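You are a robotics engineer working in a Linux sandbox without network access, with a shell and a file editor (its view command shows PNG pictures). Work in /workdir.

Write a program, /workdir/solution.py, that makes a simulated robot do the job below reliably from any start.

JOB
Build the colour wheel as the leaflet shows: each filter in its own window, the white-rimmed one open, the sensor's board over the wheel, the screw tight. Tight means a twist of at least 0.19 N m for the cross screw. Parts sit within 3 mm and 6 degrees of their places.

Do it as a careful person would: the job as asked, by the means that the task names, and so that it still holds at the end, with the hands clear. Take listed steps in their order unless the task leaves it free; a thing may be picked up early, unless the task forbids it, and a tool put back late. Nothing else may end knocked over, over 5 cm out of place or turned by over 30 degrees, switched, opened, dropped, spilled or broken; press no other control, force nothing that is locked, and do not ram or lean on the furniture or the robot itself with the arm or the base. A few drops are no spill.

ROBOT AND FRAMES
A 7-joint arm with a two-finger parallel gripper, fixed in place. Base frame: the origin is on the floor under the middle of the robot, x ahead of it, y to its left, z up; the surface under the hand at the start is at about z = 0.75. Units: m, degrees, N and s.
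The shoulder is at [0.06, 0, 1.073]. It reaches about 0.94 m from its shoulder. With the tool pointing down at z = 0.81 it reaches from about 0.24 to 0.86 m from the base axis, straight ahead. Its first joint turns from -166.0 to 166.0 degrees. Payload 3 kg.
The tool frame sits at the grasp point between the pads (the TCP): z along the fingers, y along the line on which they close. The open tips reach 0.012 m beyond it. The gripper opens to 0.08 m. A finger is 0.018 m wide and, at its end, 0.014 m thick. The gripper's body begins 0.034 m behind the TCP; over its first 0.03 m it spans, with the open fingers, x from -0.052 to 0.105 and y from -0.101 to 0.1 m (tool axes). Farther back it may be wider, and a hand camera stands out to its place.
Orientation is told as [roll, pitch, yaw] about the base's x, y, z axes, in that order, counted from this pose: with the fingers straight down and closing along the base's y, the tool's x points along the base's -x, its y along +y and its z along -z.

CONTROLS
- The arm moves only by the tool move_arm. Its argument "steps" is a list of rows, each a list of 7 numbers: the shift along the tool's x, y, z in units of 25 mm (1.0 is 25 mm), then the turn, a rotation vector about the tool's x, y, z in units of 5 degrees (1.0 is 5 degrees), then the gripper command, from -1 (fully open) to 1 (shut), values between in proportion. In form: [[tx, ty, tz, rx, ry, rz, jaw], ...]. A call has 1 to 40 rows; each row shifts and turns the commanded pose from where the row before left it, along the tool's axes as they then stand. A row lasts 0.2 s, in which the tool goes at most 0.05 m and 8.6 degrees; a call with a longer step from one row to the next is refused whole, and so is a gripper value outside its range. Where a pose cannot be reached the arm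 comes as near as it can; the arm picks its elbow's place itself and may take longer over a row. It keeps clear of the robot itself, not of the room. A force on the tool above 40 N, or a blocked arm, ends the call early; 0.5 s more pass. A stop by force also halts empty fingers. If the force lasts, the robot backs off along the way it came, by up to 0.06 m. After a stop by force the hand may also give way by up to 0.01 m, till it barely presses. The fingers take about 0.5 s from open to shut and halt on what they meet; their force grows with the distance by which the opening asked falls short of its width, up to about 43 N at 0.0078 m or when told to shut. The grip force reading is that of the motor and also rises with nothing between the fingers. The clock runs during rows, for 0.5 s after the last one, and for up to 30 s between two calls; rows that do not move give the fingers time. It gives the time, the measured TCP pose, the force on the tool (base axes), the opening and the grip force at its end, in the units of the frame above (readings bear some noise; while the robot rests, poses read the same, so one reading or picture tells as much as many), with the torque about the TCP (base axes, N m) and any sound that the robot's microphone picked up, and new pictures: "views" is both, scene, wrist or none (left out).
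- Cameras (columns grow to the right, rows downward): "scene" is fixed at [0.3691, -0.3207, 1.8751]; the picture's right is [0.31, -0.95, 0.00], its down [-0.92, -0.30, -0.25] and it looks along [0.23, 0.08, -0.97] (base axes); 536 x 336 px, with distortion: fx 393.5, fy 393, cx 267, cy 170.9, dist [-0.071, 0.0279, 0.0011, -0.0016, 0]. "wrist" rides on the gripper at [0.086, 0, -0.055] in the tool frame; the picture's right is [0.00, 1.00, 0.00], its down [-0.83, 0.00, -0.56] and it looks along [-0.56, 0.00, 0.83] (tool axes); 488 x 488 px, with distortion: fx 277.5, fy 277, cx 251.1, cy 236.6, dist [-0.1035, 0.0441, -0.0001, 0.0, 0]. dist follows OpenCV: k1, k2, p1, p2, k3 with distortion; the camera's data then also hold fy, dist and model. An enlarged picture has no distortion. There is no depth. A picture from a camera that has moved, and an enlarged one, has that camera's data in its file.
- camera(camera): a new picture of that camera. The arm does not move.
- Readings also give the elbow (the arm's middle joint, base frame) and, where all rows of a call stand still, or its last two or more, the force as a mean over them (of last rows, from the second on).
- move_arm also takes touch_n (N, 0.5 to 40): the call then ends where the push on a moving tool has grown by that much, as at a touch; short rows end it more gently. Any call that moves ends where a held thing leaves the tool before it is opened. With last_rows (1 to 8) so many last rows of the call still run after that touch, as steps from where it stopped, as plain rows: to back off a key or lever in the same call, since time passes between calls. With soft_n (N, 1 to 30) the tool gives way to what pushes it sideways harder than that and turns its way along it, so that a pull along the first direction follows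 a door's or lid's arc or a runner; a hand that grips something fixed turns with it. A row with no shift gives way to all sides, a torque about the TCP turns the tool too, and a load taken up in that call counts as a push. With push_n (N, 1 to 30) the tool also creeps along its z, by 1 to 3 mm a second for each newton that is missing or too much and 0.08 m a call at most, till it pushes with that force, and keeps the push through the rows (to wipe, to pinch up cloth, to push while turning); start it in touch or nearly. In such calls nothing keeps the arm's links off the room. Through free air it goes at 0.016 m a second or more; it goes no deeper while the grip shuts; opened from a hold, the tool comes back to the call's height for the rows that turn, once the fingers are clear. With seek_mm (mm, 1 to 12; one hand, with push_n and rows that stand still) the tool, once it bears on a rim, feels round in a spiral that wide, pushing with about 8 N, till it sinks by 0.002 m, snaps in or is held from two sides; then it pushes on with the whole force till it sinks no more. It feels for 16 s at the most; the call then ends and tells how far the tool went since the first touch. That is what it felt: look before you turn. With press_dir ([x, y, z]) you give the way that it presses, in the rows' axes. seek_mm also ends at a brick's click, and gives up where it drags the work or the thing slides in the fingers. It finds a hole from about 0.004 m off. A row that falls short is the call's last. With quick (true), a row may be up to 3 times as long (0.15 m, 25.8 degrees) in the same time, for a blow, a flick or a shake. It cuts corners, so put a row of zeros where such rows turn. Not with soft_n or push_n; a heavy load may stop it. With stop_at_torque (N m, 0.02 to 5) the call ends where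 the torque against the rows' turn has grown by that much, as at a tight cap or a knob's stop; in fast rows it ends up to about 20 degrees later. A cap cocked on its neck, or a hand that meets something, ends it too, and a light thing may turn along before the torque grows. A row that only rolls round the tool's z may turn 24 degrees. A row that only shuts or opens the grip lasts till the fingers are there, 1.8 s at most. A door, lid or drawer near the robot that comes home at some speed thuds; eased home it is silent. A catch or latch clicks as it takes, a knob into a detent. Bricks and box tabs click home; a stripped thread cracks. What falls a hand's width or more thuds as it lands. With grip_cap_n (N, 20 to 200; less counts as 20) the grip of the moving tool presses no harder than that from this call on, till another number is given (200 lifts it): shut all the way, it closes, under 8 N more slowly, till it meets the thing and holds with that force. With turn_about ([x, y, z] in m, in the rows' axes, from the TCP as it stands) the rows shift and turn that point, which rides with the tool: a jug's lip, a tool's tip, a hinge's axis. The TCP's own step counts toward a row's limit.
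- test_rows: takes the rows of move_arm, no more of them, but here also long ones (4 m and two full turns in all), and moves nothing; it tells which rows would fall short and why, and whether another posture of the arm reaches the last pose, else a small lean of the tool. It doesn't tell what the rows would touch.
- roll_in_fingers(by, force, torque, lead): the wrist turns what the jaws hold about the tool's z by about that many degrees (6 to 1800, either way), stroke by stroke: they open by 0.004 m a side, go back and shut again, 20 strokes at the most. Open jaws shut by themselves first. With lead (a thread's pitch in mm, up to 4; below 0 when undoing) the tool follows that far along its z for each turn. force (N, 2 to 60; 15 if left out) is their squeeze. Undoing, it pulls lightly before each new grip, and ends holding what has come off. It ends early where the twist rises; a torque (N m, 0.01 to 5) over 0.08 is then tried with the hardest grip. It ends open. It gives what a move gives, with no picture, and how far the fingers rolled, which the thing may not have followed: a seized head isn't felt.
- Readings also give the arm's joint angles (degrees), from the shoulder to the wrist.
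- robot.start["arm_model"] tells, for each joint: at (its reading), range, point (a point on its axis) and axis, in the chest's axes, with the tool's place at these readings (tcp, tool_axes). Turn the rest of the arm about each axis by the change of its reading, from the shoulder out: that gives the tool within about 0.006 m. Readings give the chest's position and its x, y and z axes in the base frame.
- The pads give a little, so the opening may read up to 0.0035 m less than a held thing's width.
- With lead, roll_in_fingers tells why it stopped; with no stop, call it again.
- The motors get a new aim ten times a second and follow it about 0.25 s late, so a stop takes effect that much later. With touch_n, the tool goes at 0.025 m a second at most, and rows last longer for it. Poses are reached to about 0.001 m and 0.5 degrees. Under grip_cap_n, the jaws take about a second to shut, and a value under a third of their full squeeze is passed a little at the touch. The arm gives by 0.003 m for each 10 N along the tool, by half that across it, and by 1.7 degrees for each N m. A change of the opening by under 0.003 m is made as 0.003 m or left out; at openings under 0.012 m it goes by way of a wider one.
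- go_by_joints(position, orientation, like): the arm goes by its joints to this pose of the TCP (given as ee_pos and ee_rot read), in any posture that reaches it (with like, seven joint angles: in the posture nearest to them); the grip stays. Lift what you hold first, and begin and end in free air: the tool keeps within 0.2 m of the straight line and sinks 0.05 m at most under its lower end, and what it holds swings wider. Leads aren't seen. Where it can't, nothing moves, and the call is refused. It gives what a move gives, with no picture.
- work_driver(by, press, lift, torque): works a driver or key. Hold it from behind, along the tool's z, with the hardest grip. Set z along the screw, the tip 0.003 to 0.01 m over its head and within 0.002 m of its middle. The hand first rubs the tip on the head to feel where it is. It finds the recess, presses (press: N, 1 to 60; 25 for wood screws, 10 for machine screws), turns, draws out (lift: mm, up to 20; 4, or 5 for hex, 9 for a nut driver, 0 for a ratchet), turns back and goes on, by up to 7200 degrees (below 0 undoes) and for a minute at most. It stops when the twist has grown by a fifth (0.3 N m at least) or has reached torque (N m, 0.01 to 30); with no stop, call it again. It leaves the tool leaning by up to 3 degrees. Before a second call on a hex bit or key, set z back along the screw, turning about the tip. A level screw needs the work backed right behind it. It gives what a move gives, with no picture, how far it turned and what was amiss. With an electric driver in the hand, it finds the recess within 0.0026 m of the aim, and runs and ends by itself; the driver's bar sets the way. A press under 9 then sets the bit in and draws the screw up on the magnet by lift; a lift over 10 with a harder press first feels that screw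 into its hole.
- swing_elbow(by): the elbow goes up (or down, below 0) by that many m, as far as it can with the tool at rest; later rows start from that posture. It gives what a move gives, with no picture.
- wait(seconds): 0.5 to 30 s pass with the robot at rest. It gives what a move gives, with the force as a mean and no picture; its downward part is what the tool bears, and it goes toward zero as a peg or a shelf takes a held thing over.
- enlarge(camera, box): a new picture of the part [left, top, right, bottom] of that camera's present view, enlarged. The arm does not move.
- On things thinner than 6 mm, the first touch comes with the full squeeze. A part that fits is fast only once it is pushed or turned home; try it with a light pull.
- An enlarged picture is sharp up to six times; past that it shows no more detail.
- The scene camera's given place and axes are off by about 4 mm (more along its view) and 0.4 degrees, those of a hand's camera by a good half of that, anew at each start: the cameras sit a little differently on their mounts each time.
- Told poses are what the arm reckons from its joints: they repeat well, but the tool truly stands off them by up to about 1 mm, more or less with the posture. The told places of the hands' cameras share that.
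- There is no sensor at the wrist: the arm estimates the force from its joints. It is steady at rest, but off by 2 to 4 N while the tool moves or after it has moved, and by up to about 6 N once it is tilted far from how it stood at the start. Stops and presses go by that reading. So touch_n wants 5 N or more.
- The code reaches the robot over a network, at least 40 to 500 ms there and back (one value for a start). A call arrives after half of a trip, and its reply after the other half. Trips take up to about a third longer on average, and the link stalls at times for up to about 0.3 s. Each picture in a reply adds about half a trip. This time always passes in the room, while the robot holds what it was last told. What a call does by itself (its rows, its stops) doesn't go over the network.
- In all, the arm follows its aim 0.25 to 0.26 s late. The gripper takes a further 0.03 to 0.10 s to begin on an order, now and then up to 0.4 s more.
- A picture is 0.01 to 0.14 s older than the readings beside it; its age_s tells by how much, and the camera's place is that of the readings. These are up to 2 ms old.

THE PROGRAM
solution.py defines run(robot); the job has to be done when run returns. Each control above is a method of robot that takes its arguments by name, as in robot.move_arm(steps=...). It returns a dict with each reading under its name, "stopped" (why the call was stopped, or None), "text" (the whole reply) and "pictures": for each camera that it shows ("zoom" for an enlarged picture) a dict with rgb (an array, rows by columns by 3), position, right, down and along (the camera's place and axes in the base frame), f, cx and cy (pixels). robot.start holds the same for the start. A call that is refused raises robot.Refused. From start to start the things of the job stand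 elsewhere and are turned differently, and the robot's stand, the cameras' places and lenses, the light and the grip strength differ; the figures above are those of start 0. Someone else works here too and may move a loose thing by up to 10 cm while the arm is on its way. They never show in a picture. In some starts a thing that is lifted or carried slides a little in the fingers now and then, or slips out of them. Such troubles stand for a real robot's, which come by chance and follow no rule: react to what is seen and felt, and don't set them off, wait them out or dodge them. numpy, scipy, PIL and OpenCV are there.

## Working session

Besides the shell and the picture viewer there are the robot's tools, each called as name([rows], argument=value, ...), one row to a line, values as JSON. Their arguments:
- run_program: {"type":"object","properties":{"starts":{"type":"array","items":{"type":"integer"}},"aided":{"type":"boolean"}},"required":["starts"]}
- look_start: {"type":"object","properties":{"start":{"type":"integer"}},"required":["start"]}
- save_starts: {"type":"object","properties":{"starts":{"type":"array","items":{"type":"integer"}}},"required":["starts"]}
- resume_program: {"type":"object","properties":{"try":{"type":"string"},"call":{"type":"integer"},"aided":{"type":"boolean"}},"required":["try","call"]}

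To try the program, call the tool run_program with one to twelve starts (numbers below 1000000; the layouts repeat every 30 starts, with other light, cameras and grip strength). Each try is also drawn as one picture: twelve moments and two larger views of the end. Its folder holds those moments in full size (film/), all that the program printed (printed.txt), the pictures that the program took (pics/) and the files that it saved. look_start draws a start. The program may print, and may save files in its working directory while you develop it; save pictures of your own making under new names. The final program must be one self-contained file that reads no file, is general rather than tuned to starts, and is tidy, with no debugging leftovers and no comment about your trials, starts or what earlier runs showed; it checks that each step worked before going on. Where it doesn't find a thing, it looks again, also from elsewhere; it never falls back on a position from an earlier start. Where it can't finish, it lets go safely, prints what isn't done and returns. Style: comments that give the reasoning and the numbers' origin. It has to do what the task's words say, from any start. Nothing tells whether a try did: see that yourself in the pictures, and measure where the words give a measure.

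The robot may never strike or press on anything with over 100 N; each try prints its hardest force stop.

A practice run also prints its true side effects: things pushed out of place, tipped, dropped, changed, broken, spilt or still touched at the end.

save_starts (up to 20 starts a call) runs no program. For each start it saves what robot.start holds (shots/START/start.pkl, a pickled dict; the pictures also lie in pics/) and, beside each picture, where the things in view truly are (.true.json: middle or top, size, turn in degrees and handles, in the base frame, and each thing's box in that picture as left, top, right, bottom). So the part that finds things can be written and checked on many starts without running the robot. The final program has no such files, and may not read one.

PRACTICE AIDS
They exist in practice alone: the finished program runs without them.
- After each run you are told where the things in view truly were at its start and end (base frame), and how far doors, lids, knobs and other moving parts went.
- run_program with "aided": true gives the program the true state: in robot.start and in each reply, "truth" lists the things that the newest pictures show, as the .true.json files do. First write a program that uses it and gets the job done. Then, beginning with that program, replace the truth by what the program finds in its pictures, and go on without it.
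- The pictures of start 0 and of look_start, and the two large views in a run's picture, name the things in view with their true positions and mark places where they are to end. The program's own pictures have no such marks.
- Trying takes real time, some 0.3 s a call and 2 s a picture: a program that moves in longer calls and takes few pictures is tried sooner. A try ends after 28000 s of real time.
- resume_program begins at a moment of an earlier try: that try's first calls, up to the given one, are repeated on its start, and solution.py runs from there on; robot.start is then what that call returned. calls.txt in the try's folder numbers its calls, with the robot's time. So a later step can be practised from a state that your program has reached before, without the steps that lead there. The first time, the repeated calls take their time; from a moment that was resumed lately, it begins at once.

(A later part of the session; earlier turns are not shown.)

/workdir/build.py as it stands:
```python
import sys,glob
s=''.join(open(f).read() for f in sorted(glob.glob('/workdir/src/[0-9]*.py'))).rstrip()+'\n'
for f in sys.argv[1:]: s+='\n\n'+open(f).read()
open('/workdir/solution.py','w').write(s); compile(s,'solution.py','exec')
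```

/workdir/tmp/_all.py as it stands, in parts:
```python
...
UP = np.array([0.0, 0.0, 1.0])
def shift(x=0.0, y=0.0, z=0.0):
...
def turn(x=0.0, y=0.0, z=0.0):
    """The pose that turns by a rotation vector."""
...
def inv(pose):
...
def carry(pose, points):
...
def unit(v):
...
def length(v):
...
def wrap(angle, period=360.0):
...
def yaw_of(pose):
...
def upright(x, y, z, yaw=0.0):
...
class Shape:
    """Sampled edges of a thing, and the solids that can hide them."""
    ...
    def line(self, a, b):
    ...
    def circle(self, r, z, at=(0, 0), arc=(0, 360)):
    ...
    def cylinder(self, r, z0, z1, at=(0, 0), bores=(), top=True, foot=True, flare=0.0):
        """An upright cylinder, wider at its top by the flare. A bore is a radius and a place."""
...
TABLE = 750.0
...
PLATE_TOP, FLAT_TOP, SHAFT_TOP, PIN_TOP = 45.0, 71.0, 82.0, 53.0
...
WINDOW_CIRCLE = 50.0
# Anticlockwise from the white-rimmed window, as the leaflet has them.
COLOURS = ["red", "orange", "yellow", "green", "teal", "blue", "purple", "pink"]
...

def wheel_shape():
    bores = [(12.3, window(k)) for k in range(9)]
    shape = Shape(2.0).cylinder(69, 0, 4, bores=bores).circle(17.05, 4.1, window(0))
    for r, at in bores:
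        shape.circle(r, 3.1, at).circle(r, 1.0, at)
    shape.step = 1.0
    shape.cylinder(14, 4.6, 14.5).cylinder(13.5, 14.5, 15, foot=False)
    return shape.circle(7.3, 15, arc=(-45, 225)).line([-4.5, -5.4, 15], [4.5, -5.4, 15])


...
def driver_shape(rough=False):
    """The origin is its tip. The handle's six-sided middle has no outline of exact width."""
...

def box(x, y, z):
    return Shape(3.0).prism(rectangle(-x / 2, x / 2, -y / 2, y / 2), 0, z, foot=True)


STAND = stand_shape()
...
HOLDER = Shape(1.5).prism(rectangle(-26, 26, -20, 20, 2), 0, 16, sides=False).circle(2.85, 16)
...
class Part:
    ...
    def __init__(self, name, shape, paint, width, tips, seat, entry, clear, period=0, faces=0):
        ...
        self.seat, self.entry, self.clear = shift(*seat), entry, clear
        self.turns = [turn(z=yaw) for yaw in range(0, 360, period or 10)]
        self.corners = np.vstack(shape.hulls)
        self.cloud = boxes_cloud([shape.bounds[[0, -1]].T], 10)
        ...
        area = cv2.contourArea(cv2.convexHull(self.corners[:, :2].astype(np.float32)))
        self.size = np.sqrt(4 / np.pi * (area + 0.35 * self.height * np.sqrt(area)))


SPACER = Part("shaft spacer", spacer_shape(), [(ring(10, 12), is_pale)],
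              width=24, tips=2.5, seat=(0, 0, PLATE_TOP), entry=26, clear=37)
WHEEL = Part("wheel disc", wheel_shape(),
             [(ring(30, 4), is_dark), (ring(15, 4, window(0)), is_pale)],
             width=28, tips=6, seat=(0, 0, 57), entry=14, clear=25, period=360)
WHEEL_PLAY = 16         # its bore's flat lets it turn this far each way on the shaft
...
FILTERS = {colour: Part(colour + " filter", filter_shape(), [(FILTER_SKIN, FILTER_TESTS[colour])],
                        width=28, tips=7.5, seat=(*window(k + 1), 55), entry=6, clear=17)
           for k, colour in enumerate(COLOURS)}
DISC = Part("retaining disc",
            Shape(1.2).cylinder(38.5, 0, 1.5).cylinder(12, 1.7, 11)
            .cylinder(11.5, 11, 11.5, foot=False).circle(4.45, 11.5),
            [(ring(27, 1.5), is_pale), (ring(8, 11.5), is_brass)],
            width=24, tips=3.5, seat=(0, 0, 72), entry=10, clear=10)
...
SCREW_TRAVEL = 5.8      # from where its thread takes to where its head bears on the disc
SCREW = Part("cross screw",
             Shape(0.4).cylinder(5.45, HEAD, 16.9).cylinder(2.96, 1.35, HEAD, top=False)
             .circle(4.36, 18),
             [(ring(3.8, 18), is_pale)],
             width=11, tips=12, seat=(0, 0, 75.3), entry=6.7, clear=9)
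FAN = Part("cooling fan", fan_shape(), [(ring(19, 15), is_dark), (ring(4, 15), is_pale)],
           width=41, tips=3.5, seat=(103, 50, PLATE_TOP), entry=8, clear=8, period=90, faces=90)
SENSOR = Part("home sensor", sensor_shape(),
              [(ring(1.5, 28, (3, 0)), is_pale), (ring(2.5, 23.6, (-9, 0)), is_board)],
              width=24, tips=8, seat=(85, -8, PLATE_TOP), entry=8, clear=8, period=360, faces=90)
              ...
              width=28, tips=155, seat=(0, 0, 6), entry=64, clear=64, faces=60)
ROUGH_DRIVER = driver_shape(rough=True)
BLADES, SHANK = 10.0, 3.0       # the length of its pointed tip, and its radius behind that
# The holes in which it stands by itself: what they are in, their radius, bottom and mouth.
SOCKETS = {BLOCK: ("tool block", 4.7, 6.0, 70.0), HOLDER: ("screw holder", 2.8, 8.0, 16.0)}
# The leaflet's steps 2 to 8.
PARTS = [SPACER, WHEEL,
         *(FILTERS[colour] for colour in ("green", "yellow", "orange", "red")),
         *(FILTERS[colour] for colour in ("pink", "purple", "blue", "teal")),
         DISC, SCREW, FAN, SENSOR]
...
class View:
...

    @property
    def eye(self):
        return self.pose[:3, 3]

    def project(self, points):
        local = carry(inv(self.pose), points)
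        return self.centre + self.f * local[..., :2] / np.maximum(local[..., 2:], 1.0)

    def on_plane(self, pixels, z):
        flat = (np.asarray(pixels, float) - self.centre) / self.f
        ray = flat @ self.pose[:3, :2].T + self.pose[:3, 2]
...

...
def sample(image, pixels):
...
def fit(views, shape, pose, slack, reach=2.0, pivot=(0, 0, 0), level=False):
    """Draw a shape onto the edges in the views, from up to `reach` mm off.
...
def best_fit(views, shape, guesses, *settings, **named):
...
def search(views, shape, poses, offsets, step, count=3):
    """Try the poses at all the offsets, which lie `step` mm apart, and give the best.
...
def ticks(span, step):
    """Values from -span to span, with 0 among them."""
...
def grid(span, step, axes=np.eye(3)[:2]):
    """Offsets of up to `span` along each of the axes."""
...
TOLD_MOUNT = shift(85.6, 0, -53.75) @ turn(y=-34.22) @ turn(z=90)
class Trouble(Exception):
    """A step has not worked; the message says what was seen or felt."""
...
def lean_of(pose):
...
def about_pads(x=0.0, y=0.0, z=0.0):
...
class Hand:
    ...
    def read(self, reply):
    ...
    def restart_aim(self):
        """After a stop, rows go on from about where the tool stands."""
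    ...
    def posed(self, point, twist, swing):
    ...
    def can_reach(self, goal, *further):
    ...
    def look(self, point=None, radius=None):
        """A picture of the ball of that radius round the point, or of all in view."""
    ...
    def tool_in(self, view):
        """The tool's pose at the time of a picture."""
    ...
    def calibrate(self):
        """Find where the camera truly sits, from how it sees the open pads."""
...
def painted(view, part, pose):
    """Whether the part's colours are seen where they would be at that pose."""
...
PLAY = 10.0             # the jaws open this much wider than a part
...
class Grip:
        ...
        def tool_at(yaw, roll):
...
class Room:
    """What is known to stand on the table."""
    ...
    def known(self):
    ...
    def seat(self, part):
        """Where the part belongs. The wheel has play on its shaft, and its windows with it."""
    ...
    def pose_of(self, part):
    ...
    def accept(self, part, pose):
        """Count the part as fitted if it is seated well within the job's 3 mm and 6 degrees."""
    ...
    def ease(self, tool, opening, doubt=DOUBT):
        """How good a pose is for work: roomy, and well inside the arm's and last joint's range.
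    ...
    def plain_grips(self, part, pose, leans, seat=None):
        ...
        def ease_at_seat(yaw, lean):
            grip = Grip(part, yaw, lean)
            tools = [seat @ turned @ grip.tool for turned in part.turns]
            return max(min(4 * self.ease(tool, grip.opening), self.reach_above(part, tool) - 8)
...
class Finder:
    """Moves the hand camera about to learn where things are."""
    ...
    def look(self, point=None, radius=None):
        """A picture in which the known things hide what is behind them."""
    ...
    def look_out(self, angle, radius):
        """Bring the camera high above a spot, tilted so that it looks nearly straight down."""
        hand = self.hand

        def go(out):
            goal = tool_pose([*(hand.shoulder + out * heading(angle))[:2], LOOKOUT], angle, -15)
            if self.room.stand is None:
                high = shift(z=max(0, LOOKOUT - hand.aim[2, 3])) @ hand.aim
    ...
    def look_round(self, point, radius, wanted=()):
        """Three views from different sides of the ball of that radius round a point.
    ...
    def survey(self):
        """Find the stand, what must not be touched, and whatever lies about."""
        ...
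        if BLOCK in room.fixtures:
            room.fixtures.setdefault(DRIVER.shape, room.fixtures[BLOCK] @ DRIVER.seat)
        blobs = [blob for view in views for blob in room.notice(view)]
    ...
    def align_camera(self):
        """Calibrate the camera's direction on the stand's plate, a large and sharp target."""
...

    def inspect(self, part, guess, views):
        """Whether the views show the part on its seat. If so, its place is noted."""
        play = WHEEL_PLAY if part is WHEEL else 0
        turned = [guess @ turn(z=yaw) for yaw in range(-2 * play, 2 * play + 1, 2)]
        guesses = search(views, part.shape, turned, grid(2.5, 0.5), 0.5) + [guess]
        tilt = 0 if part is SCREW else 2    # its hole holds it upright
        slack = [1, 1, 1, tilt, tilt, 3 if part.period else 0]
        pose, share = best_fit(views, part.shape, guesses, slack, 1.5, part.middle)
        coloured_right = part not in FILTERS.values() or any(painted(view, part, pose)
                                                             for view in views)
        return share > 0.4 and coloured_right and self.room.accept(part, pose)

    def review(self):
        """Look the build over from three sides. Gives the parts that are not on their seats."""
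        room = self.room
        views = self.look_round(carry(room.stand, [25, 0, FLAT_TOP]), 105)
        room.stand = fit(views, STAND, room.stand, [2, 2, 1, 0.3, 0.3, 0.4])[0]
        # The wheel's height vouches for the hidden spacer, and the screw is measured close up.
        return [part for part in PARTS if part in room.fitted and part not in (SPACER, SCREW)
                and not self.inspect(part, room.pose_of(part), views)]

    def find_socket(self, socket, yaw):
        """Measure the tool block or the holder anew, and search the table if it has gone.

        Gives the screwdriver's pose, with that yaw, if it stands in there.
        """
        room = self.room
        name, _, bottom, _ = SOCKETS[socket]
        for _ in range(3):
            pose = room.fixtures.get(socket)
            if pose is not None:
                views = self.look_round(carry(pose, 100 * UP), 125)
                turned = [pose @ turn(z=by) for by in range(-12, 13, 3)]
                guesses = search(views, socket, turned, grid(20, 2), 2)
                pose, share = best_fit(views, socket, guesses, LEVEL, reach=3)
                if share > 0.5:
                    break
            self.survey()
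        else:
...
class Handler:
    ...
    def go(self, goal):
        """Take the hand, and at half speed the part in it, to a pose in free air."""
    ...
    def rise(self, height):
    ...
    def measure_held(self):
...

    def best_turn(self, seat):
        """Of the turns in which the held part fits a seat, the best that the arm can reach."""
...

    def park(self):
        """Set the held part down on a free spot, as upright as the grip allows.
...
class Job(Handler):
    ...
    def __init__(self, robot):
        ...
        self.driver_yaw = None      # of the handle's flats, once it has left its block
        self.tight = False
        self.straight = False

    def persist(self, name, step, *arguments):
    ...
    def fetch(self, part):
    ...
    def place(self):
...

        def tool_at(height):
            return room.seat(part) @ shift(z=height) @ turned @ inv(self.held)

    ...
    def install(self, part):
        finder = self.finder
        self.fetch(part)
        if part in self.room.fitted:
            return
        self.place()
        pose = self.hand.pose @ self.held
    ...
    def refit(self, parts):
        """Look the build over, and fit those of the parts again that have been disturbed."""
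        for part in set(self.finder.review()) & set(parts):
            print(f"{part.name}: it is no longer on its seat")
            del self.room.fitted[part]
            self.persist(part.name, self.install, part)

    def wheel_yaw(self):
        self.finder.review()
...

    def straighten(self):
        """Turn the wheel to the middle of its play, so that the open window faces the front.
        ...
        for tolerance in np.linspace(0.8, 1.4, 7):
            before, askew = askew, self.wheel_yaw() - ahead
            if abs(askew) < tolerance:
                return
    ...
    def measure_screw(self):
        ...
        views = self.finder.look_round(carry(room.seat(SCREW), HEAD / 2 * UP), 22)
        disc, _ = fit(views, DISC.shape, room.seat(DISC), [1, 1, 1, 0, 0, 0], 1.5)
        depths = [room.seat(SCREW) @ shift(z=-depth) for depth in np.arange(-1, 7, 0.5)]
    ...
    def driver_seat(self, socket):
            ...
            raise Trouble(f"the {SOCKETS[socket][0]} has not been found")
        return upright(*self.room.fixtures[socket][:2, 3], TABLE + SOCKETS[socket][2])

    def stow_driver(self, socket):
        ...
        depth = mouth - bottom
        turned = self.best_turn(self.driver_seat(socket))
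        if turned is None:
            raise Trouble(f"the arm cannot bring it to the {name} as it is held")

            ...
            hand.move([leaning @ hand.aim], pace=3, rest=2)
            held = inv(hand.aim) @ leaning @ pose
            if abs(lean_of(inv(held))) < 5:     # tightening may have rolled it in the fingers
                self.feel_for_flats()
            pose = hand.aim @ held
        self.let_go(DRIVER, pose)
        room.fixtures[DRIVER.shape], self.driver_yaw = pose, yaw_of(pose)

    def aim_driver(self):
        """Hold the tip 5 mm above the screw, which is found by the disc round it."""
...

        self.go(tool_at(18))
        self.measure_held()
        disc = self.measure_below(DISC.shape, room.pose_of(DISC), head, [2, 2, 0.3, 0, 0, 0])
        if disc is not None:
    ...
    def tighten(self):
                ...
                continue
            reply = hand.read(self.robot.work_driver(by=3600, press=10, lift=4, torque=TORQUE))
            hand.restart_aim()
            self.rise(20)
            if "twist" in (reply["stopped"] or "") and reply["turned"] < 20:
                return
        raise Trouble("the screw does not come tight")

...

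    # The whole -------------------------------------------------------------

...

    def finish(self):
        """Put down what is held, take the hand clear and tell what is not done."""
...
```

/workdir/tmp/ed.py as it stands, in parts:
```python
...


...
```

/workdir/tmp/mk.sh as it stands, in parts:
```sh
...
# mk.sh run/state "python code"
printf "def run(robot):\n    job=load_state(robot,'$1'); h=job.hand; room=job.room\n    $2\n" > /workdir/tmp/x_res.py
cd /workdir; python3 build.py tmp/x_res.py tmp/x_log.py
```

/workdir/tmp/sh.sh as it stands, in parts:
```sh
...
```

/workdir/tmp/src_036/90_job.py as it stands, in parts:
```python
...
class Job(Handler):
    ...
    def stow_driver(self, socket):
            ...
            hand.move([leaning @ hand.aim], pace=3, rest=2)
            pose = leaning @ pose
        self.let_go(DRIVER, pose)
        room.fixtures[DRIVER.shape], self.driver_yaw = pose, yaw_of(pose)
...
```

```bash
cd /workdir && cat > tmp/e.py <<'EOF'
import sys; sys.path.insert(0,'/workdir/tmp')
from ed import *
# --- holder
sub('90','''            held = inv(hand.aim) @ leaning @ pose
            if abs(lean_of(inv(held))) < 5:     # tightening may have rolled it in the fingers
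                self.feel_for_flats()
            pose = hand.aim @ held
''','''            pose = leaning @ pose
''')
sub('90','''        return upright(*self.room.fixtures[socket][:2, 3], TABLE + SOCKETS[socket][2])
''','''        pose = self.room.fixtures[socket]
        return upright(*pose[:2, 3], TABLE + SOCKETS[socket][2], yaw_of(pose))
''')
sub('90','''        turned = self.best_turn(self.driver_seat(socket))
        if turned is None:
            raise Trouble(f"the arm''','''        # In the holder it leans by 4 degrees if its blades stand square or diagonal to that,
        # and by up to 9 otherwise, which is close to toppling.
        turned = self.best_turn(self.driver_seat(socket), 45 if socket is HOLDER else 10)
        if turned is None:
            raise Trouble(f"the arm''')
between('80','''    def best_turn''','''    def park''','''    def best_turn(self, seat, step=10):
        """Of the turns in which the held part fits a seat, the best that the arm can reach."""
        part = self.part
        turns = part.turns(step)
        tools = [seat @ turned @ inv(self.held) for turned in turns]
        eases = [self.room.ease(tool, part.width + PLAY) for tool in tools]
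        for best in np.argsort(eases)[::-1][:8]:
            tool = tools[best]
            if eases[best] > -15 and self.hand.can_reach(shift(z=part.clear + 14) @ tool, tool):
                return turns[best]
        return None

''')
sub('30','''        self.turns = [turn(z=yaw) for yaw in range(0, 360, period or 10)]
''','')
sub('30','''0.35 * self.height * np.sqrt(area)))
''','''0.35 * self.height * np.sqrt(area)))

    def turns(self, step=10):
        """The turns in which it fits its seat; so many degrees apart if it is round."""
        return [turn(z=yaw) for yaw in range(0, 360, self.period or step)]
''')
sub('70','for turned in part.turns]','for turned in part.turns()]')
sub('90','''            reply = hand.read(self.robot.work_driver(by=3600, press=10, lift=4, torque=TORQUE))
            hand.restart_aim()
            self.rise(20)
''','''            gap = hand.gap
            reply = hand.read(self.robot.work_driver(by=3600, press=10, lift=4, torque=TORQUE))
            hand.restart_aim()
            self.rise(20)
            # The torque may roll the handle back; at 30 degrees its corners add 4 mm to the gap.
            self.held = self.held @ turn(z=max(0, hand.gap - gap) * 30 / 4)
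''')
# --- wheel
sub('30','''def wheel_shape():
    bores''','''def wheel_shape(filled=()):
    """The wheel, with filters in the windows at these places."""
    bores''')
sub('30','''        shape.circle(r, 3.1, at).circle(r, 1.0, at)
''','''        shape.circle(r, 3.1, at).circle(r, 1.0, at)
    for at in filled:
        shape.cylinder(14, 4, 13.5, at).circle(11.15, 14, at)
''')
between('80','''    def inspect''','''    def find_socket''','''    def inspect(self, part, guess, views):
        """Whether the views show the part on its seat. If so, its place is noted."""
        if part is WHEEL:
            return self.inspect_wheel(views)
        guesses = search(views, part.shape, [guess], grid(2.5, 0.5), 0.5) + [guess]
        tilt = 0 if part is SCREW else 2    # its hole holds it upright
        slack = [1, 1, 1, tilt, tilt, 3 if part.period else 0]
        pose, share = best_fit(views, part.shape, guesses, slack, 1.5, part.middle)
        coloured_right = part not in FILTERS.values() or any(painted(view, part, pose)
                                                             for view in views)
        return share > 0.4 and coloured_right and self.room.accept(part, pose)

    def inspect_wheel(self, views):
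        """It may stand anywhere in its play. Its filters turn with it, and hide most of it."""
        room = self.room
        filters = [part for part in FILTERS.values() if part in room.fitted]
        shape = wheel_shape([part.seat[:2, 3] for part in filters])
        turning = [part.shape for part in (WHEEL, *filters)]
        for view in views:
            view.blockers = [thing for thing in view.blockers if thing[0] not in turning]
        turned = [room.seat(WHEEL) @ turn(z=yaw) for yaw in ticks(WHEEL_PLAY + 2, 1)]
        guesses = search(views, shape, turned, grid(2.4, 0.8), 0.8)
        pose, share = best_fit(views, shape, guesses, [1, 1, 1, 2, 2, 3], 1.5, WHEEL.middle)
        seated = share > 0.4 and room.accept(WHEEL, pose)
        for view in views:
            view.blockers += [thing for thing in room.known() if thing[0] in turning]
        return seated

    def review(self):
        """Look the build over from three sides. Gives the parts that are not on their seats."""
        room = self.room
        views = self.look_round(carry(room.stand, [25, 0, FLAT_TOP]), 105)
        room.stand = fit(views, STAND, room.stand, [2, 2, 1, 0.3, 0.3, 0.4])[0]
        # The wheel's height vouches for the hidden spacer, and the screw is measured close up.
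        return [part for part in PARTS if part in room.fitted and part not in (SPACER, SCREW)
                and not self.inspect(part, room.pose_of(part), views)]

''')
EOF
python3 tmp/e.py; python3 build.py; python3 tmp/lint.py; cat tmp/fv.py | head -24; cat tmp/dev.py | head; cat tmp/mk.sh; grep -n "review STAND" runs/043_start69/log.txt | head -9 | cut -c1-50;  grep -n "review STAND" runs/043_start115/log.txt | head -9 | cut -c1-50
```

```text
unused {'run': [2332]}
is_dark 377 {'hue'}
undefined set()
[]
blank runs [] 2339
from dev import *
def load(run):
    run=run if '/' in run else glob.glob('/workdir/runs/'+run.replace('_','_start'))[0]
    return pickle.load(open(run+'/fits.pkl','rb'))
def getview(x,who=''):
    p,vp,bl,st=x
    p=dict(p); p['rgb']=cv2.imdecode(p['rgb'],1); v=View(p,np.eye(4)); v.pose=vp; v.state=st
    v.tool=v.told@inv(TOLD_MOUNT)
    if who!='calibrate': v.blockers=[(boxes_shape(finger_boxes(st.get('gap',80))+[((-21,21),(-102,102),(-70,-34))]),v.tool)]+[(eval(n),q) for n,q in bl]
    return v
def getfit(F,i):
    vs,name,pose,share,who=F[i]
    return [getview(x,who) for x in vs],eval(name),pose,share,who
if __name__=='__main__':
    ims=[];k=float(os.environ.get('K',0.8))
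    for a in sys.argv[1:]:
        if '_' in a: F=load(a); continue
        raw=a.endswith('r'); one=a.endswith('o'); a=a.rstrip('ro')
        vs,sh,pose,share,who=getfit(F,int(a))
        for v in vs[:1] if one else vs:
            im=draw(v,[] if raw else [(sh,pose)],k,.8)
            cv2.putText(im,f'{a} {who} {share:.2f}',(3,14),0,.5,(255,255,0),1); ims.append(im)
    sheet(ims,min(len(ims),int(os.environ.get('N',4))))
import glob,pickle,json,sys,os
_src=''.join(open(f).read() for f in sorted(glob.glob('/workdir/src/[0-9]*.py')))
open('/workdir/tmp/_all.py','w').write(_src)
exec(compile(_src,'/workdir/tmp/_all.py','exec'))
np.set_printoptions(precision=2,suppress=True,linewidth=170)
def loadpic(f):
    c=json.load(open(f.replace('.png','.json'))); c['rgb']=cv2.imread(f)[:,:,::-1].copy(); return c
def draw(view,items,k=1.0,gam=0.7,crop=None):
    im=(255*(view.rgb[:,:,::-1]/255.)**gam).astype(np.uint8)
    im=cv2.resize(im,None,fx=k,fy=k,interpolation=cv2.INTER_CUBIC if k>1 else cv2.INTER_AREA)
#!/bin/bash
# mk.sh run/state "python code"
printf "def run(robot):\n    job=load_state(robot,'$1'); h=job.hand; room=job.room\n    $2\n" > /workdir/tmp/x_res.py
cd /workdir; python3 build.py tmp/x_res.py tmp/x_log.py
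352: 458.6 c243   fit#65 review STAND 0.95 [477.02
456: 596.0 c311   fit#85 review STAND 0.94 [477.10
608: 835.1 c391   fit#132 review STAND 0.95 [477.1
639: 870.9 c402   fit#143 review STAND 0.94 [477.0
662: 902.9 c411   fit#154 review STAND 0.94 [477.0
684: 940.2 c421   fit#165 review STAND 0.95 [477.1
706: 977.1 c431   fit#176 review STAND 0.94 [477.0
734:1020.7 c447   fit#187 review STAND 0.93 [476.9
763:1057.2 c457   fit#198 review STAND 0.96 [477.1
458: 544.5 c320   fit#79 review STAND 0.93 [624.56
586: 734.7 c400   fit#104 review STAND 0.95 [624.5
616: 770.7 c410   fit#115 review STAND 0.92 [624.5
646: 805.0 c420   fit#126 review STAND 0.90 [624.4
904:1429.4 c617   fit#175 review STAND 0.91 [624.4
1151:1726.9 c763   fit#252 review STAND 0.91 [624.
1174:1743.8 c770   fit#265 review STAND 0.91 [624.
```

```bash
cd /workdir/tmp && cat > t_rev.py <<'EOF'
from fv import *
import time
for run in sys.argv[1:]:
    F=load(run); out=[]
    for i,f in enumerate(F):
        if f[4]=='review' and len(out)<8:
            vs,sh,pose,share,who=getfit(F,i)
            room=Room(None); room.stand=pose
            for p in PARTS:
                for s,q in vs[0].blockers:
                    if s is p.shape: room.fitted[p]=inv(room.seat(p))@q
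            fd=Finder(None,room); fd.look_round=lambda *a:vs
            t=time.time(); bad=fd.review(); o=room.fitted[WHEEL]
            worst=max(length(carry(room.fitted[p],p.middle)-p.middle) for p in FILTERS.values() if p in room.fitted)
            out.append('%.1f/z%.1f/%.1f%s'%(yaw_of(o),o[2,3],worst,''.join('-'+p.name[:2] for p in bad)))
    print(run,' '.join(out),'%.1fs'%(time.time()-t))
EOF
for r in 043_69 043_85 043_115 042_80 042_103 043_124; do python3 t_rev.py $r & done; wait
```

```text
042_80 -1.0/z-0.4/0.9 -1.0/z-0.4/0.9 -0.3/z-0.3/1.1 -2.4/z-0.6/0.9 -2.4/z-0.7/1.1 -2.4/z-0.8/1.3 24.0s
043_124 -0.4/z-0.3/0.9 -0.4/z-0.2/0.8 2.5/z-0.1/0.9 0.5/z-0.1/0.9 0.2/z-0.3/0.7 0.2/z-0.1/0.9 0.2/z-0.2/0.8 18.6s
043_115 -2.0/z-0.2/0.8 -1.9/z-0.3/0.8 2.4/z-0.2/1.2 0.6/z-0.2/1.1 -14.3/z-0.4/1.1 -14.3/z-0.4/0.9 -14.3/z-0.4/1.0 18.1s
043_69 -8.6/z-0.1/0.5 -12.3/z-0.2/0.8 -12.3/z-0.2/0.8 1.8/z0.0/0.9 0.9/z-0.1/0.6 2.9/z-0.2/0.5 6.5/z-0.0/0.7 5.0/z-0.1/0.7-pi 13.7s
042_103 0.4/z-0.4/0.7 0.4/z-0.3/0.9 -3.4/z-0.8/0.7 -3.4/z-0.7/0.9 -2.3/z-0.7/0.9 -0.3/z-0.7/0.8 1.6/z-0.6/0.9 1.2/z-0.8/0.7 10.4s
043_85 -7.3/z-0.1/0.7 -7.2/z-0.2/0.6 1.0/z0.0/0.7 4.4/z-0.0/0.8 4.4/z0.1/1.2 4.6/z-0.2/0.7 -1.0/z-0.1/0.8 -0.4/z-0.1/0.8 10.7s
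```

```bash
cd /workdir && cat > tmp/e.py <<'EOF'
import sys; sys.path.insert(0,'/workdir/tmp')
from ed import *
sub('90','''        self.tight = False
        self.straight = False
''','''        self.tight = False
''')
sub('90','''        finder = self.finder
        self.fetch(part)
''','''        finder = self.finder
        if part in FILTERS.values() and part in self.last_seen:
            finder.review()     # its mishap may have turned the wheel
        self.fetch(part)
''')
between('90','''    def wheel_yaw''','''    def straighten''','''    @property
    def wheel_yaw(self):
        return yaw_of(self.room.fitted[WHEEL])

    @property
    def straight(self):
        """At 3.4 degrees the windows would be 3 mm from where the leaflet has them."""
        return WHEEL in self.room.fitted and abs(self.wheel_yaw) < 2.9

''')
sub('90','''            before, askew = askew, self.wheel_yaw() - ahead
''','''            self.finder.review()
            before, askew = askew, self.wheel_yaw - ahead
''')
between('90','''    # The whole ----''','''    def finish''','''    def secure(self):
        """Get the wheel straight and the screw tight. Either may undo the other."""
        for _ in range(3):
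            with contextlib.suppress(Trouble):      # what counts is how it stands in the end
                self.persist(WHEEL.name, self.straighten)
            self.screw_down()
            self.tight = self.persist(SCREW.name, self.measure_screw) > SCREW_TRAVEL - 0.7
            self.finder.review()
            if self.tight and self.straight:
                return

    # The whole -------------------------------------------------------------

    def build(self):
        """The leaflet's steps, in their order."""
        self.hand.calibrate()
        self.finder.survey()
        self.finder.align_camera()
        self.fit_parts(PARTS[:PARTS.index(DISC)])
        self.refit(FILTERS.values())        # the disc will lock them in
        self.fit_parts([DISC, SCREW])
        self.persist(SCREW.name, self.start_screw)
        self.secure()
        self.fit_parts([FAN, SENSOR])
        self.refit([FAN, SENSOR])
        if not self.straight:               # a part may have fallen against the filters
            self.secure()

''')
EOF
python3 tmp/e.py; python3 build.py; python3 tmp/lint.py; for r in 043_115 042_103 042_80 043_124; do echo $r; grep -E "^ *[0-9.]+ c[0-9]+ +work" runs/${r/_/_start}/log.txt | sed -E 's/ +/ /g; s/\{[^}]*\}//; s/ J [-0-9 ]*//; s/ F \([^)]*\)//' | cut -c1-260; done; ls runs/043_start115/state_4[0-9]*; nproc
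```

```text
unused {'run': [2345]}
is_dark 377 {'hue'}
undefined set()
[]
blank runs [] 2352
043_115
 977.5 c480 work 0  (633.7 -149.4 1002.4) (-1.4 -0.9 -94.5) gap 27.3 turned: 31.0 | stopped: the bit has found no recess
1018.5 c489 work 0  (623.2 -150.0 1003.4) (-1.0 -1.1 -93.9) gap 27.3 turned: 31.0 | stopped: the bit has found no recess
1059.7 c497 work 0  (626.0 -140.3 999.7) (-1.8 -2.1 86.9) gap 27.3 turned: 41.0 | stopped: the bit has slid off the head
1096.1 c505 work 0  (625.2 -140.9 1000.0) (-1.7 -2.1 75.3) gap 27.3 turned: 41.0 | stopped: the bit has slid off the head
1137.2 c513 work 0  (633.4 -136.9 999.4) (0.3 -1.7 -88.9) gap 27.3 turned: 41.0 | stopped: the bit has slid off the head
1201.4 c522 work 0  (627.0 -141.3 1001.9) (0.3 -1.1 -89.5) gap 27.3 turned: 588.0
1258.8 c530 work 0  (624.5 -148.9 997.3) (-0.6 -1.1 63.7) gap 29.3 turned: 424.0 | stopped: the twist has grown
1282.9 c538 work 0  (626.0 -149.0 997.0) (-0.7 -1.2 -33.5) gap 30.4 turned: 0.0 | stopped: the twist has grown
042_103
 942.7 c443 work 0  (583.0 369.4 1006.4) (0.0 0.8 -52.9) gap 27.1 turned: 582.0
1013.7 c453 work 0  (581.6 370.4 1003.9) (-0.2 0.2 -45.1) gap 27.1 turned: 878.0
1041.9 c461 work 0  (582.4 370.5 998.5) (0.2 0.1 -13.2) gap 27.1 turned: 40.0 | stopped: the twist has grown
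1065.1 c469 work 0  (582.4 371.2 998.5) (-0.5 0.1 67.7) gap 27.1 turned: 4.0 | stopped: the twist has grown
1515.5 c636 work 0  (580.6 371.7 998.2) (-1.0 -0.7 60.0) gap 27.1 turned: 5.0 | stopped: the twist has grown
042_80
 958.0 c498 work 0  (624.5 -149.4 1011.8) (-0.6 -0.9 -104.0) gap 27.2 turned: 162.0
1030.9 c508 work 0  (623.8 -149.3 1006.9) (-0.4 -0.9 -91.9) gap 27.2 turned: 842.0
1075.5 c516 work 0  (625.4 -148.5 1000.1) (-0.3 -1.0 51.0) gap 27.2 turned: 282.0 | stopped: the twist has grown
1098.2 c524 work 0  (627.0 -149.4 1000.1) (-0.7 -0.9 -51.6) gap 27.2 turned: 5.0 | stopped: the twist has grown
043_124
 906.7 c408 work 0  (406.2 547.1 1006.1) (-0.5 -0.3 -34.5) gap 27.2 turned: 571.0
 971.6 c416 work 0  (404.9 546.6 998.8) (-0.7 -0.7 74.9) gap 29.2 turned: 763.0 | stopped: the twist has grown
 994.4 c424 work 0  (405.5 549.0 998.9) (-0.9 -0.7 66.8) gap 29.9 turned: 0.0 | stopped: the twist has grown
runs/043_start115/state_424.pkl
runs/043_start115/state_445.pkl
runs/043_start115/state_46.pkl
runs/043_start115/state_473.pkl
runs/043_start115/state_481.pkl
runs/043_start115/state_490.pkl
runs/043_start115/state_498.pkl
2
```

```bash
cd /workdir && for r in runs/04[0-3]_*; do echo -n "${r#runs/0}:" | sed 's/start//'; grep -E "^ *[0-9.]+ c[0-9]+ +work" $r/log.txt | sed -E 's/.*no recess.*/N/; s/.*slid off.*/S/; s/.*twist.*/t/; s/.*stopped.*/?/; s/.*turned.*/-/' | tr -d '\n'; echo -n " "; done; echo; tmp/sh.sh 043_115 ">>> aim_driver" 999 "test|best_turn|enla" 200 | grep -E "fit#|measure_held ->|steer|work" | sed -E 's/^ ?[0-9.]+ //; s/ J [-0-9 ]*//; s/\{[^}]*\}//; s/ F \([^)]*\)//; s/\.shape//; s/measure_//' | awk '/steer/{s=$0; next} {print}' | head -30 | cut -c1-120
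```

```text
40_60:N-Ntt 40_62:--t 40_63:--t 40_65:-tt 40_81:-ttt 40_82:--t 40_86:-tt 40_89:-tt 41_111:--tt 41_64:--t 41_66:-tt 41_68:-tt 41_70:-tt 41_71: 41_73: 41_75:-tt 41_76:-tt 41_77:-tt 42_101:--tt 42_103:--ttt 42_106:-tt 42_107:--t 42_78:-tt 42_79:-tt 42_80:--tt 42_83:--tt 42_84:-tt 42_96:-tt 43_115:NNSSS-tt 43_117:-tt 43_118:--t 43_124:-tt 43_61:--tt 43_67:--tt 43_69:--ttt 43_72:-ttt 43_74:-tt 43_85:--t 43_87:-tt 43_88:--t 
c476 fit#149 held DRIVER 0.89 [624.75 -149.92 858.06 0.17 -0.58 149.97]
c476 held -> None [0.09 0.95 -165.69 -0.15 -0.58 120.01] gap 27.30
c478 fit#150 below DISC 0.95 [624.79 -149.57 821.61 0.05 0.43 -40.19]
c480 work 0  (633.7 -149.4 1002.4) (-1.4 -0.9 -94.5) gap 27.3 turned: 31.0 | stopped: the bit has found no recess
c484 fit#151 held DRIVER 0.91 [627.50 -148.57 858.74 -0.71 -1.54 150.01]
c484 held -> None [2.63 1.67 -165.68 -0.90 -1.32 120.02] gap 27.30
c486 fit#152 below DISC 0.93 [624.85 -149.72 821.84 0.05 0.43 -40.19]
c489 work 0  (623.2 -150.0 1003.4) (-1.0 -1.1 -93.9) gap 27.3 turned: 31.0 | stopped: the bit has found no recess
c493 fit#153 held DRIVER 0.92 [626.59 -151.75 857.69 -1.00 -1.54 150.32]
c493 held -> None [2.94 0.52 -165.44 -1.28 -1.01 120.05] gap 27.30
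c495 fit#154 below DISC 0.90 [624.83 -149.72 821.49 0.05 0.43 -40.19]
c497 work 0  (626.0 -140.3 999.7) (-1.8 -2.1 86.9) gap 27.3 turned: 41.0 | stopped: the bit has slid off the head
c501 fit#155 held DRIVER 0.91 [624.52 -149.84 858.50 -0.36 -1.65 150.53]
c501 held -> None [2.76 2.04 -165.53 -0.82 -1.46 120.06] gap 27.30
c503 fit#156 below DISC 0.94 [624.79 -149.64 821.64 0.05 0.43 -40.19]
c505 work 0  (625.2 -140.9 1000.0) (-1.7 -2.1 75.3) gap 27.3 turned: 41.0 | stopped: the bit has slid off the head
c509 fit#157 held DRIVER 0.89 [624.79 -150.61 858.23 -0.01 -1.93 150.55]
c509 held -> None [2.35 2.77 -165.35 -0.62 -1.66 120.07] gap 27.30
c511 fit#158 below DISC 0.92 [624.41 -149.89 821.77 0.05 0.43 -40.19]
c513 work 0  (633.4 -136.9 999.4) (0.3 -1.7 -88.9) gap 27.3 turned: 41.0 | stopped: the bit has slid off the head
c517 fit#159 held DRIVER 0.90 [624.93 -149.36 858.84 0.02 -2.24 150.18]
c517 held -> None [2.30 3.66 -165.12 -0.44 -2.02 120.10] gap 27.30
c519 fit#160 below DISC 0.92 [624.46 -149.69 821.52 0.05 0.43 -40.19]
c522 work 0  (627.0 -141.3 1001.9) (0.3 -1.1 -89.5) gap 27.3 turned: 588.0
c526 fit#161 held DRIVER 0.90 [624.02 -152.62 858.64 0.54 -0.90 149.90]
c526 held -> None [-0.26 2.26 -165.01 0.22 -0.99 120.11] gap 27.30
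c528 fit#162 below DISC 0.91 [624.42 -149.35 821.68 0.05 0.43 -40.19]
c530 work 0  (624.5 -148.9 997.3) (-0.6 -1.1 63.7) gap 29.3 turned: 424.0 | stopped: the twist has grown
c534 fit#163 held DRIVER 0.92 [624.32 -152.46 858.69 0.62 0.23 150.53]
c534 held -> None [-2.37 1.05 -164.26 0.64 -0.19 120.13] gap 29.30
```

```bash
cd /workdir/tmp && K=0.8 N=3 python3 fv.py 043_115 149 150 155 && cd .. && tmp/sh.sh 043_115 ">>> aim_driver" 22 "test|best_turn|enla|fit#" 200 | sed -E 's/^ ?[0-9.]+ //; s/\{[^}]*\}//' | cut -c1-140 | head -14
```

```text
c473 >>> aim_driver
c474 move 15 (626.2 -150.0 1023.7) (0.1 0.1 30.0) F (-0.7 -1.3 -0.3) gap 27.3 J -11 9 -4 114 1 57 -45
c476 measure_held -> None [0.09 0.95 -165.69 -0.15 -0.58 120.01] gap 27.30
c479 move 5  (626.3 -150.0 1011.1) (0.1 0.1 30.0) F (-1.3 -1.7 0.5) gap 27.3 J -11 10 -4 115 1 55 -45
c479 steer 0.60 -> None miss [-0.16 -0.19 -0.31 -0.10 0.10 0.15]
c480 work 0  (633.7 -149.4 1002.4) (-1.4 -0.9 -94.5) F (-1.1 -0.9 -1.2) gap 27.3 turned: 31.0 | stopped: the bit has found no recess J 0 13 
c481 move 5 (633.1 -149.6 1022.3) (-1.6 -0.7 -94.5) F (-1.5 -0.1 -2.4) gap 27.3 J 0 11 -15 111 2 59 78
c481 >>> aim_driver
c482 move 20 (626.5 -150.2 1024.0) (-0.1 0.0 30.0) F (-0.2 -0.6 -0.8) gap 27.3 J -9 9 -6 114 1 57 -46
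c484 measure_held -> None [2.63 1.67 -165.68 -0.90 -1.32 120.02] gap 27.30
c487 move 5  (623.8 -151.1 1010.7) (-0.1 0.1 30.5) F (-0.4 -0.1 1.1) gap 27.3 J -9 10 -6 116 1 55 -46
c488 move 3  (624.3 -151.7 1010.5) (-0.1 0.1 30.5) F (-0.9 0.6 0.3) gap 27.3 J -9 10 -6 115 1 55 -46
c488 steer 0.60 -> None miss [-0.14 0.23 0.28 0.10 0.10 -0.35]
c489 work 0  (623.2 -150.0 1003.4) (-1.0 -1.1 -93.9) F (-1.0 -1.0 -1.5) gap 27.3 turned: 31.0 | stopped: the bit has found no recess J 1 11 
```

View /workdir/tmp/a.png

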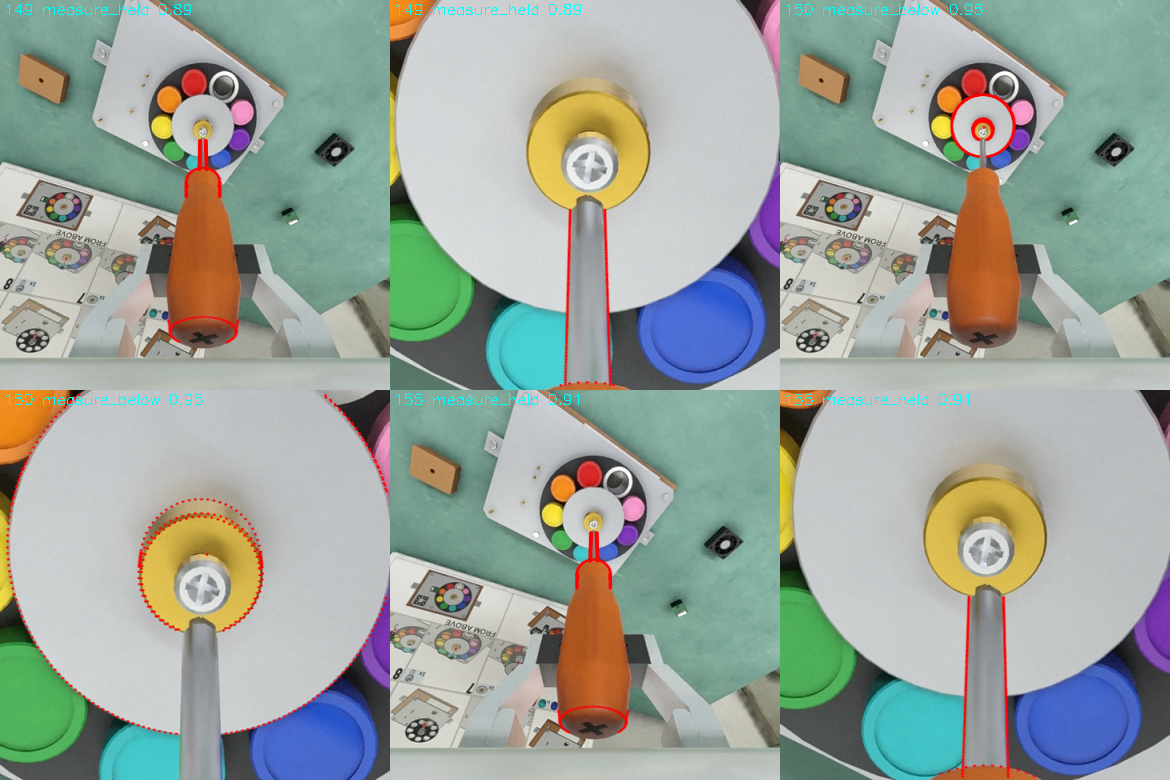

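```bash
cd /workdir/tmp && cat > t_tip.py <<'EOF'
from fv import *
tiles=[]
for r in sorted(glob.glob('/workdir/runs/04[0-3]_*')):
    F=load(r)
    for i,f in enumerate(F[:-1]):
        if f[4]=='measure_held' and f[1]=='DRIVER.shape' and F[i+1][1]=='DISC.shape':
            vs,sh,pose,share,who=getfit(F,i); v=vs[1]
            d=unit(pose[:3,3]-v.eye); side=unit(np.cross(d,pose[:3,2])); up=np.cross(d,side)
            if up@pose[:3,2]>0: up=-up
            a,b=np.meshgrid(np.linspace(-6,6,120),np.linspace(6,-6,120))
            P=pose[:3,3]+a[...,None]*side+b[...,None]*up
            t=sample(v.rgb,v.project(P)).copy()
            for y in (40,50,60): cv2.line(t,(0,y),(20 if y!=60 else 28,y),(255,0,0),1); cv2.line(t,(100,y),(119,y),(255,0,0),1)
            t[58:63,60]=(255,0,0)
            cv2.putText(t,r.split('/')[-1].replace('_start','_')[1:]+' %.0f'%length(pose[:3,3]-v.eye),(1,12),0,.4,(0,0,255),1); tiles.append(t); break
while len(tiles)%10: tiles.append(tiles[0]*0)
cv2.imwrite('a.png',np.vstack([np.hstack(tiles[i:i+10]) for i in range(0,len(tiles),10)])[...,::-1])
EOF
python3 t_tip.py
```

```text
(no output)
```

View /workdir/tmp/a.png

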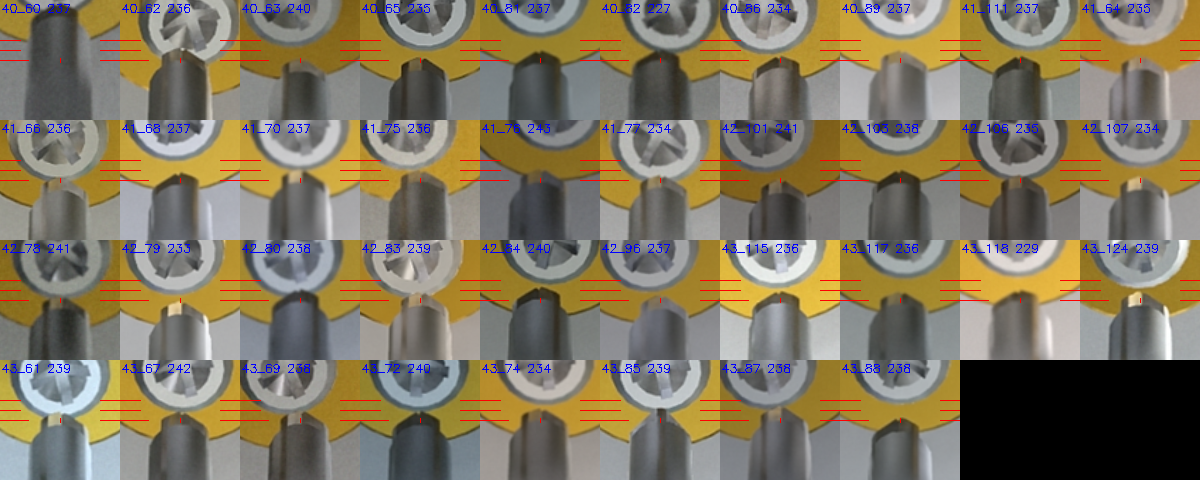

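```bash
cd /workdir && cat > tmp/e.py <<'EOF'
import sys; sys.path.insert(0,'/workdir/tmp')
from ed import *
sub('30','''its radius behind that
''','''its radius behind that
DRIVER_TIP = (Shape(0.4).cylinder(1, 0, 5, flare=1.45, top=False).cylinder(2.45, 5, BLADES, top=False)
              .cylinder(SHANK, BLADES, 16, top=False, foot=False))
''')
sub('30','''DRIVER_TIP = (Shape(0.4).cylinder(1, 0, 5, flare=1.45, top=False).cylinder(2.45, 5, BLADES, top=False)
''','''DRIVER_TIP = (Shape(0.4).cylinder(1, 0, 5, flare=1.45, top=False)
              .cylinder(2.45, 5, BLADES, top=False)
''')
between('90','''    def aim_driver''','''        def tool_at(height):
            return shift(*(head''','''    def measure_tip(self):
        """The handle tells the screwdriver's tilt towards the camera less well than its tip does."""
        self.measure_held()
        view = self.finder.look(carry(self.hand.pose, self.held[:3, 3]), 25)
        tool = self.hand.tool_in(view)
        tilted = [tool @ about_pads(y=y) @ self.held for y in ticks(2.5, 0.1)]
        for pose in search([view], DRIVER_TIP, tilted, np.zeros((1, 3)), 0.4, 1):
            self.held = inv(tool) @ pose

    def aim_driver(self, twist):
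        """Hold the tip 5 mm above the screw, which is found by the disc round it."""
        hand, room = self.hand, self.room
        head = carry(room.pose_of(SCREW), SCREW.height * UP)
        tool = hand.posed(head, twist, np.zeros(3))

''')
sub('90','''        self.go(tool_at(18))
        self.measure_held()
''','''        self.go(tool_at(18))
        self.measure_tip()
''')
sub('90','''        hand = self.hand
        self.fetch_driver([0])
        for _ in range(8):
            self.aim_driver()
''','''        hand, twist = self.hand, 0
        self.fetch_driver([0])
        for _ in range(10):
            self.aim_driver(twist)
''')
sub('90','''            if "twist" in (reply["stopped"] or "") and reply["turned"] < 20:
                return
''','''            stop = reply["stopped"]
            if stop and "twist" not in stop:    # the bit has missed; come at it turned otherwise
                twist = wrap(twist + 25, 75)
            elif stop and reply["turned"] < 20:
                return
''')
EOF
python3 tmp/e.py; python3 build.py; python3 tmp/lint.py; cd tmp; python3 - <<'EOF'
s=open('t_tip.py').read()
s=s.replace("v=vs[1]\n","""v=vs[1]
            tool=v.told@inv(TOLD_MOUNT); held=inv(tool)@pose
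            new=search([v],DRIVER_TIP,[tool@about_pads(y=y)@held for y in ticks(2.5,.1)],np.zeros((1,3)),.4,1)[0]
            dx=(inv(tool)@new)[0,3]-held[0,3]; D.append(dx); pose=new
            if abs(dx)<0.8: continue
""").replace("tiles=[]","tiles=[];D=[]").replace("; break","").replace("' %.0f'%length(pose[:3,3]-v.eye)","' %.1f'%dx")
s+="print(len(D),np.percentile(D,[0,2,10,50,90,98,100]))\n"
open('t_tip2.py','w').write(s)
EOF
python3 t_tip2.py
```

```text
2252 101 """The handle tells the screwdriver's tilt towards the camera less well than its tip does."""
unused {'run': [2360]}
is_dark 377 {'hue'}
undefined set()
[]
blank runs [] 2367
140 [-4.85 -3.76 -0.86 -0.    0.56  0.85  5.16]
```

View /workdir/tmp/a.png

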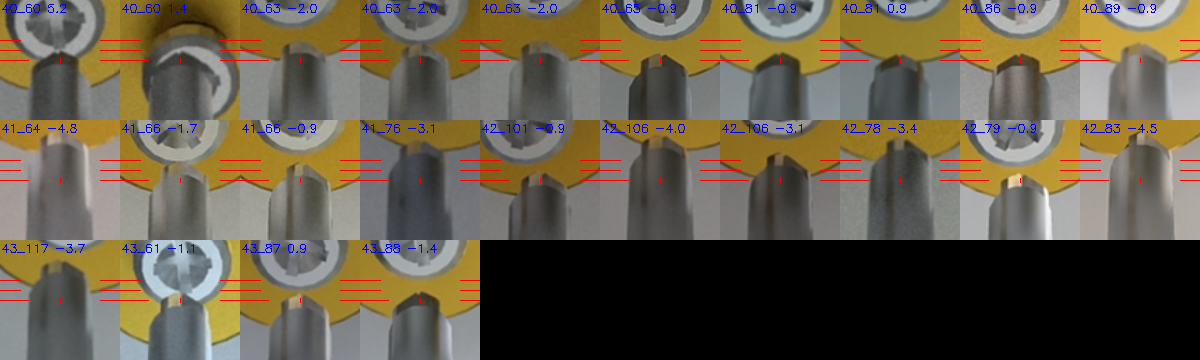

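```bash
cd /workdir/tmp && cat > t_tip3.py <<'EOF'
from fv import *
if not os.path.exists('tips.pkl'):
    T=[]
    for r in sorted(glob.glob('/workdir/runs/04[0-3]_*')):
        F=load(r)
        for i,f in enumerate(F[:-1]):
            if f[4]=='measure_held' and f[1]=='DRIVER.shape' and F[i+1][1]=='DISC.shape': T.append((r.split('/')[-1].replace('_start','_')[1:],f[0][1],f[2]))
    pickle.dump(T,open('tips.pkl','wb'))
T=[(n,getview(x),p) for n,x,p in pickle.load(open('tips.pkl','rb'))]
def mk(step,c10,z1):
    s=Shape(0.3).cylinder(1,0,5,flare=1.45,top=False).cylinder(2.45,5,10,top=False).cylinder(3,10,z1,top=False,foot=c10); s.step=step; return s
for name,S,st in [('a',mk(.4,False,16),.4),('b',mk(1.5,False,16),.4),('c',mk(1.5,True,16),.4),('d',mk(1.5,False,16),.7),('e',mk(3,False,16),.5),('f',mk(3,True,16),.7)]:
    D=[]
    for n,v,pose in T:
        tool=v.told@inv(TOLD_MOUNT); v.blockers=[]
        offs=grid(6,.25,(tool[:3,:2]*[1,.12]).T)[::1]
        new=search([v],S,[pose],offs,st,1)
        D.append(((new[0]-pose)[:3,3]@tool[:3,0]) if new else 9)
    D=np.array(D); print(name,'med %.2f'%np.median(D),np.percentile(D,[5,95]),[(T[i][0],round(float(D[i]),1)) for i in np.where(abs(D)>1.3)[0]])
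EOF
python3 t_tip3.py
```

```text
a med -0.00 [-1.01  0.5 ] [('40_60', 5.2), ('40_60', 1.8), ('40_63', -1.8), ('40_63', -2.0), ('40_63', -1.8), ('41_64', -4.7), ('41_66', -1.5), ('42_83', -4.3)]
b med 0.00 [-0.75  0.51] [('40_60', 5.2), ('40_60', 1.5), ('40_63', -2.0), ('41_66', -1.5)]
c med 0.25 [-0.75  0.75] [('40_60', 5.3), ('40_60', 1.7), ('41_66', -1.5)]
d med 0.00 [-1.    0.51] [('40_60', 5.0), ('40_60', 1.5), ('40_63', -1.7), ('41_66', -1.5), ('43_124', -2.0), ('43_61', 5.8)]
e med 0.00 [-0.75  0.75] [('40_60', 5.2), ('40_60', 1.5), ('40_63', -1.7), ('41_66', -1.5), ('43_124', -2.0), ('43_61', 4.8)]
f med 0.25 [-0.5   0.75] [('40_60', 5.2), ('40_60', 2.7), ('40_60', 6.0), ('43_61', 6.0)]
```

```bash
cd /workdir && cat > tmp/e.py <<'EOF'
import sys; sys.path.insert(0,'/workdir/tmp')
from ed import *
between('30','DRIVER_TIP = (Shape','# The holes in which','')
sub('30','''ROUGH_DRIVER = driver_shape(rough=True)
BLADES, SHANK = 10.0, 3.0       # the length of its pointed tip, and its radius behind that
''','''ROUGH_DRIVER, DRIVER_TIP = driver_shape(rough=True), tip_shape()
''')
sub('30','''# Anticlockwise from the white''','''BLADES, SHANK = 10.0, 3.0       # the length of the screwdriver's tip, and its radius behind that
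# Anticlockwise from the white''')
sub('30','''def box(x, y, z):''','''def tip_shape():
    """The screwdriver's end. Its flanks are sampled thinly, as they fit all along the shank."""
    shape = Shape(0.3).cylinder(1, 0, 5, flare=1.45, top=False).cylinder(2.45, 5, BLADES, top=False)
    shape.cylinder(SHANK, BLADES, 16, top=False)
    shape.step = 1.5
    return shape


def box(x, y, z):''')
between('90','''    def measure_tip''','''    def aim_driver''','''    def measure_tip(self):
        """A fit of the whole screwdriver may put its tip some mm off, towards the camera."""
        self.measure_held()
        view = self.finder.look(carry(self.hand.pose, self.held[:3, 3]), 25)
        tool = self.hand.tool_in(view)
        offsets = grid(6, 0.25, (tool[:3, :2] * [1, 0.12]).T)
        for pose in search([view], DRIVER_TIP, [tool @ self.held], offsets, 0.4, count=1):
            self.held = inv(tool) @ pose

''')
EOF
python3 tmp/e.py; python3 build.py; python3 tmp/lint.py; python3 build.py tmp/x_log.py; df -h /workdir | tail -1
```

```text
unused {'run': [2365]}
is_dark 386 {'hue'}
undefined set()
[]
blank runs [] 2372
/dev/vda        252G   15G   67G  19% /
```

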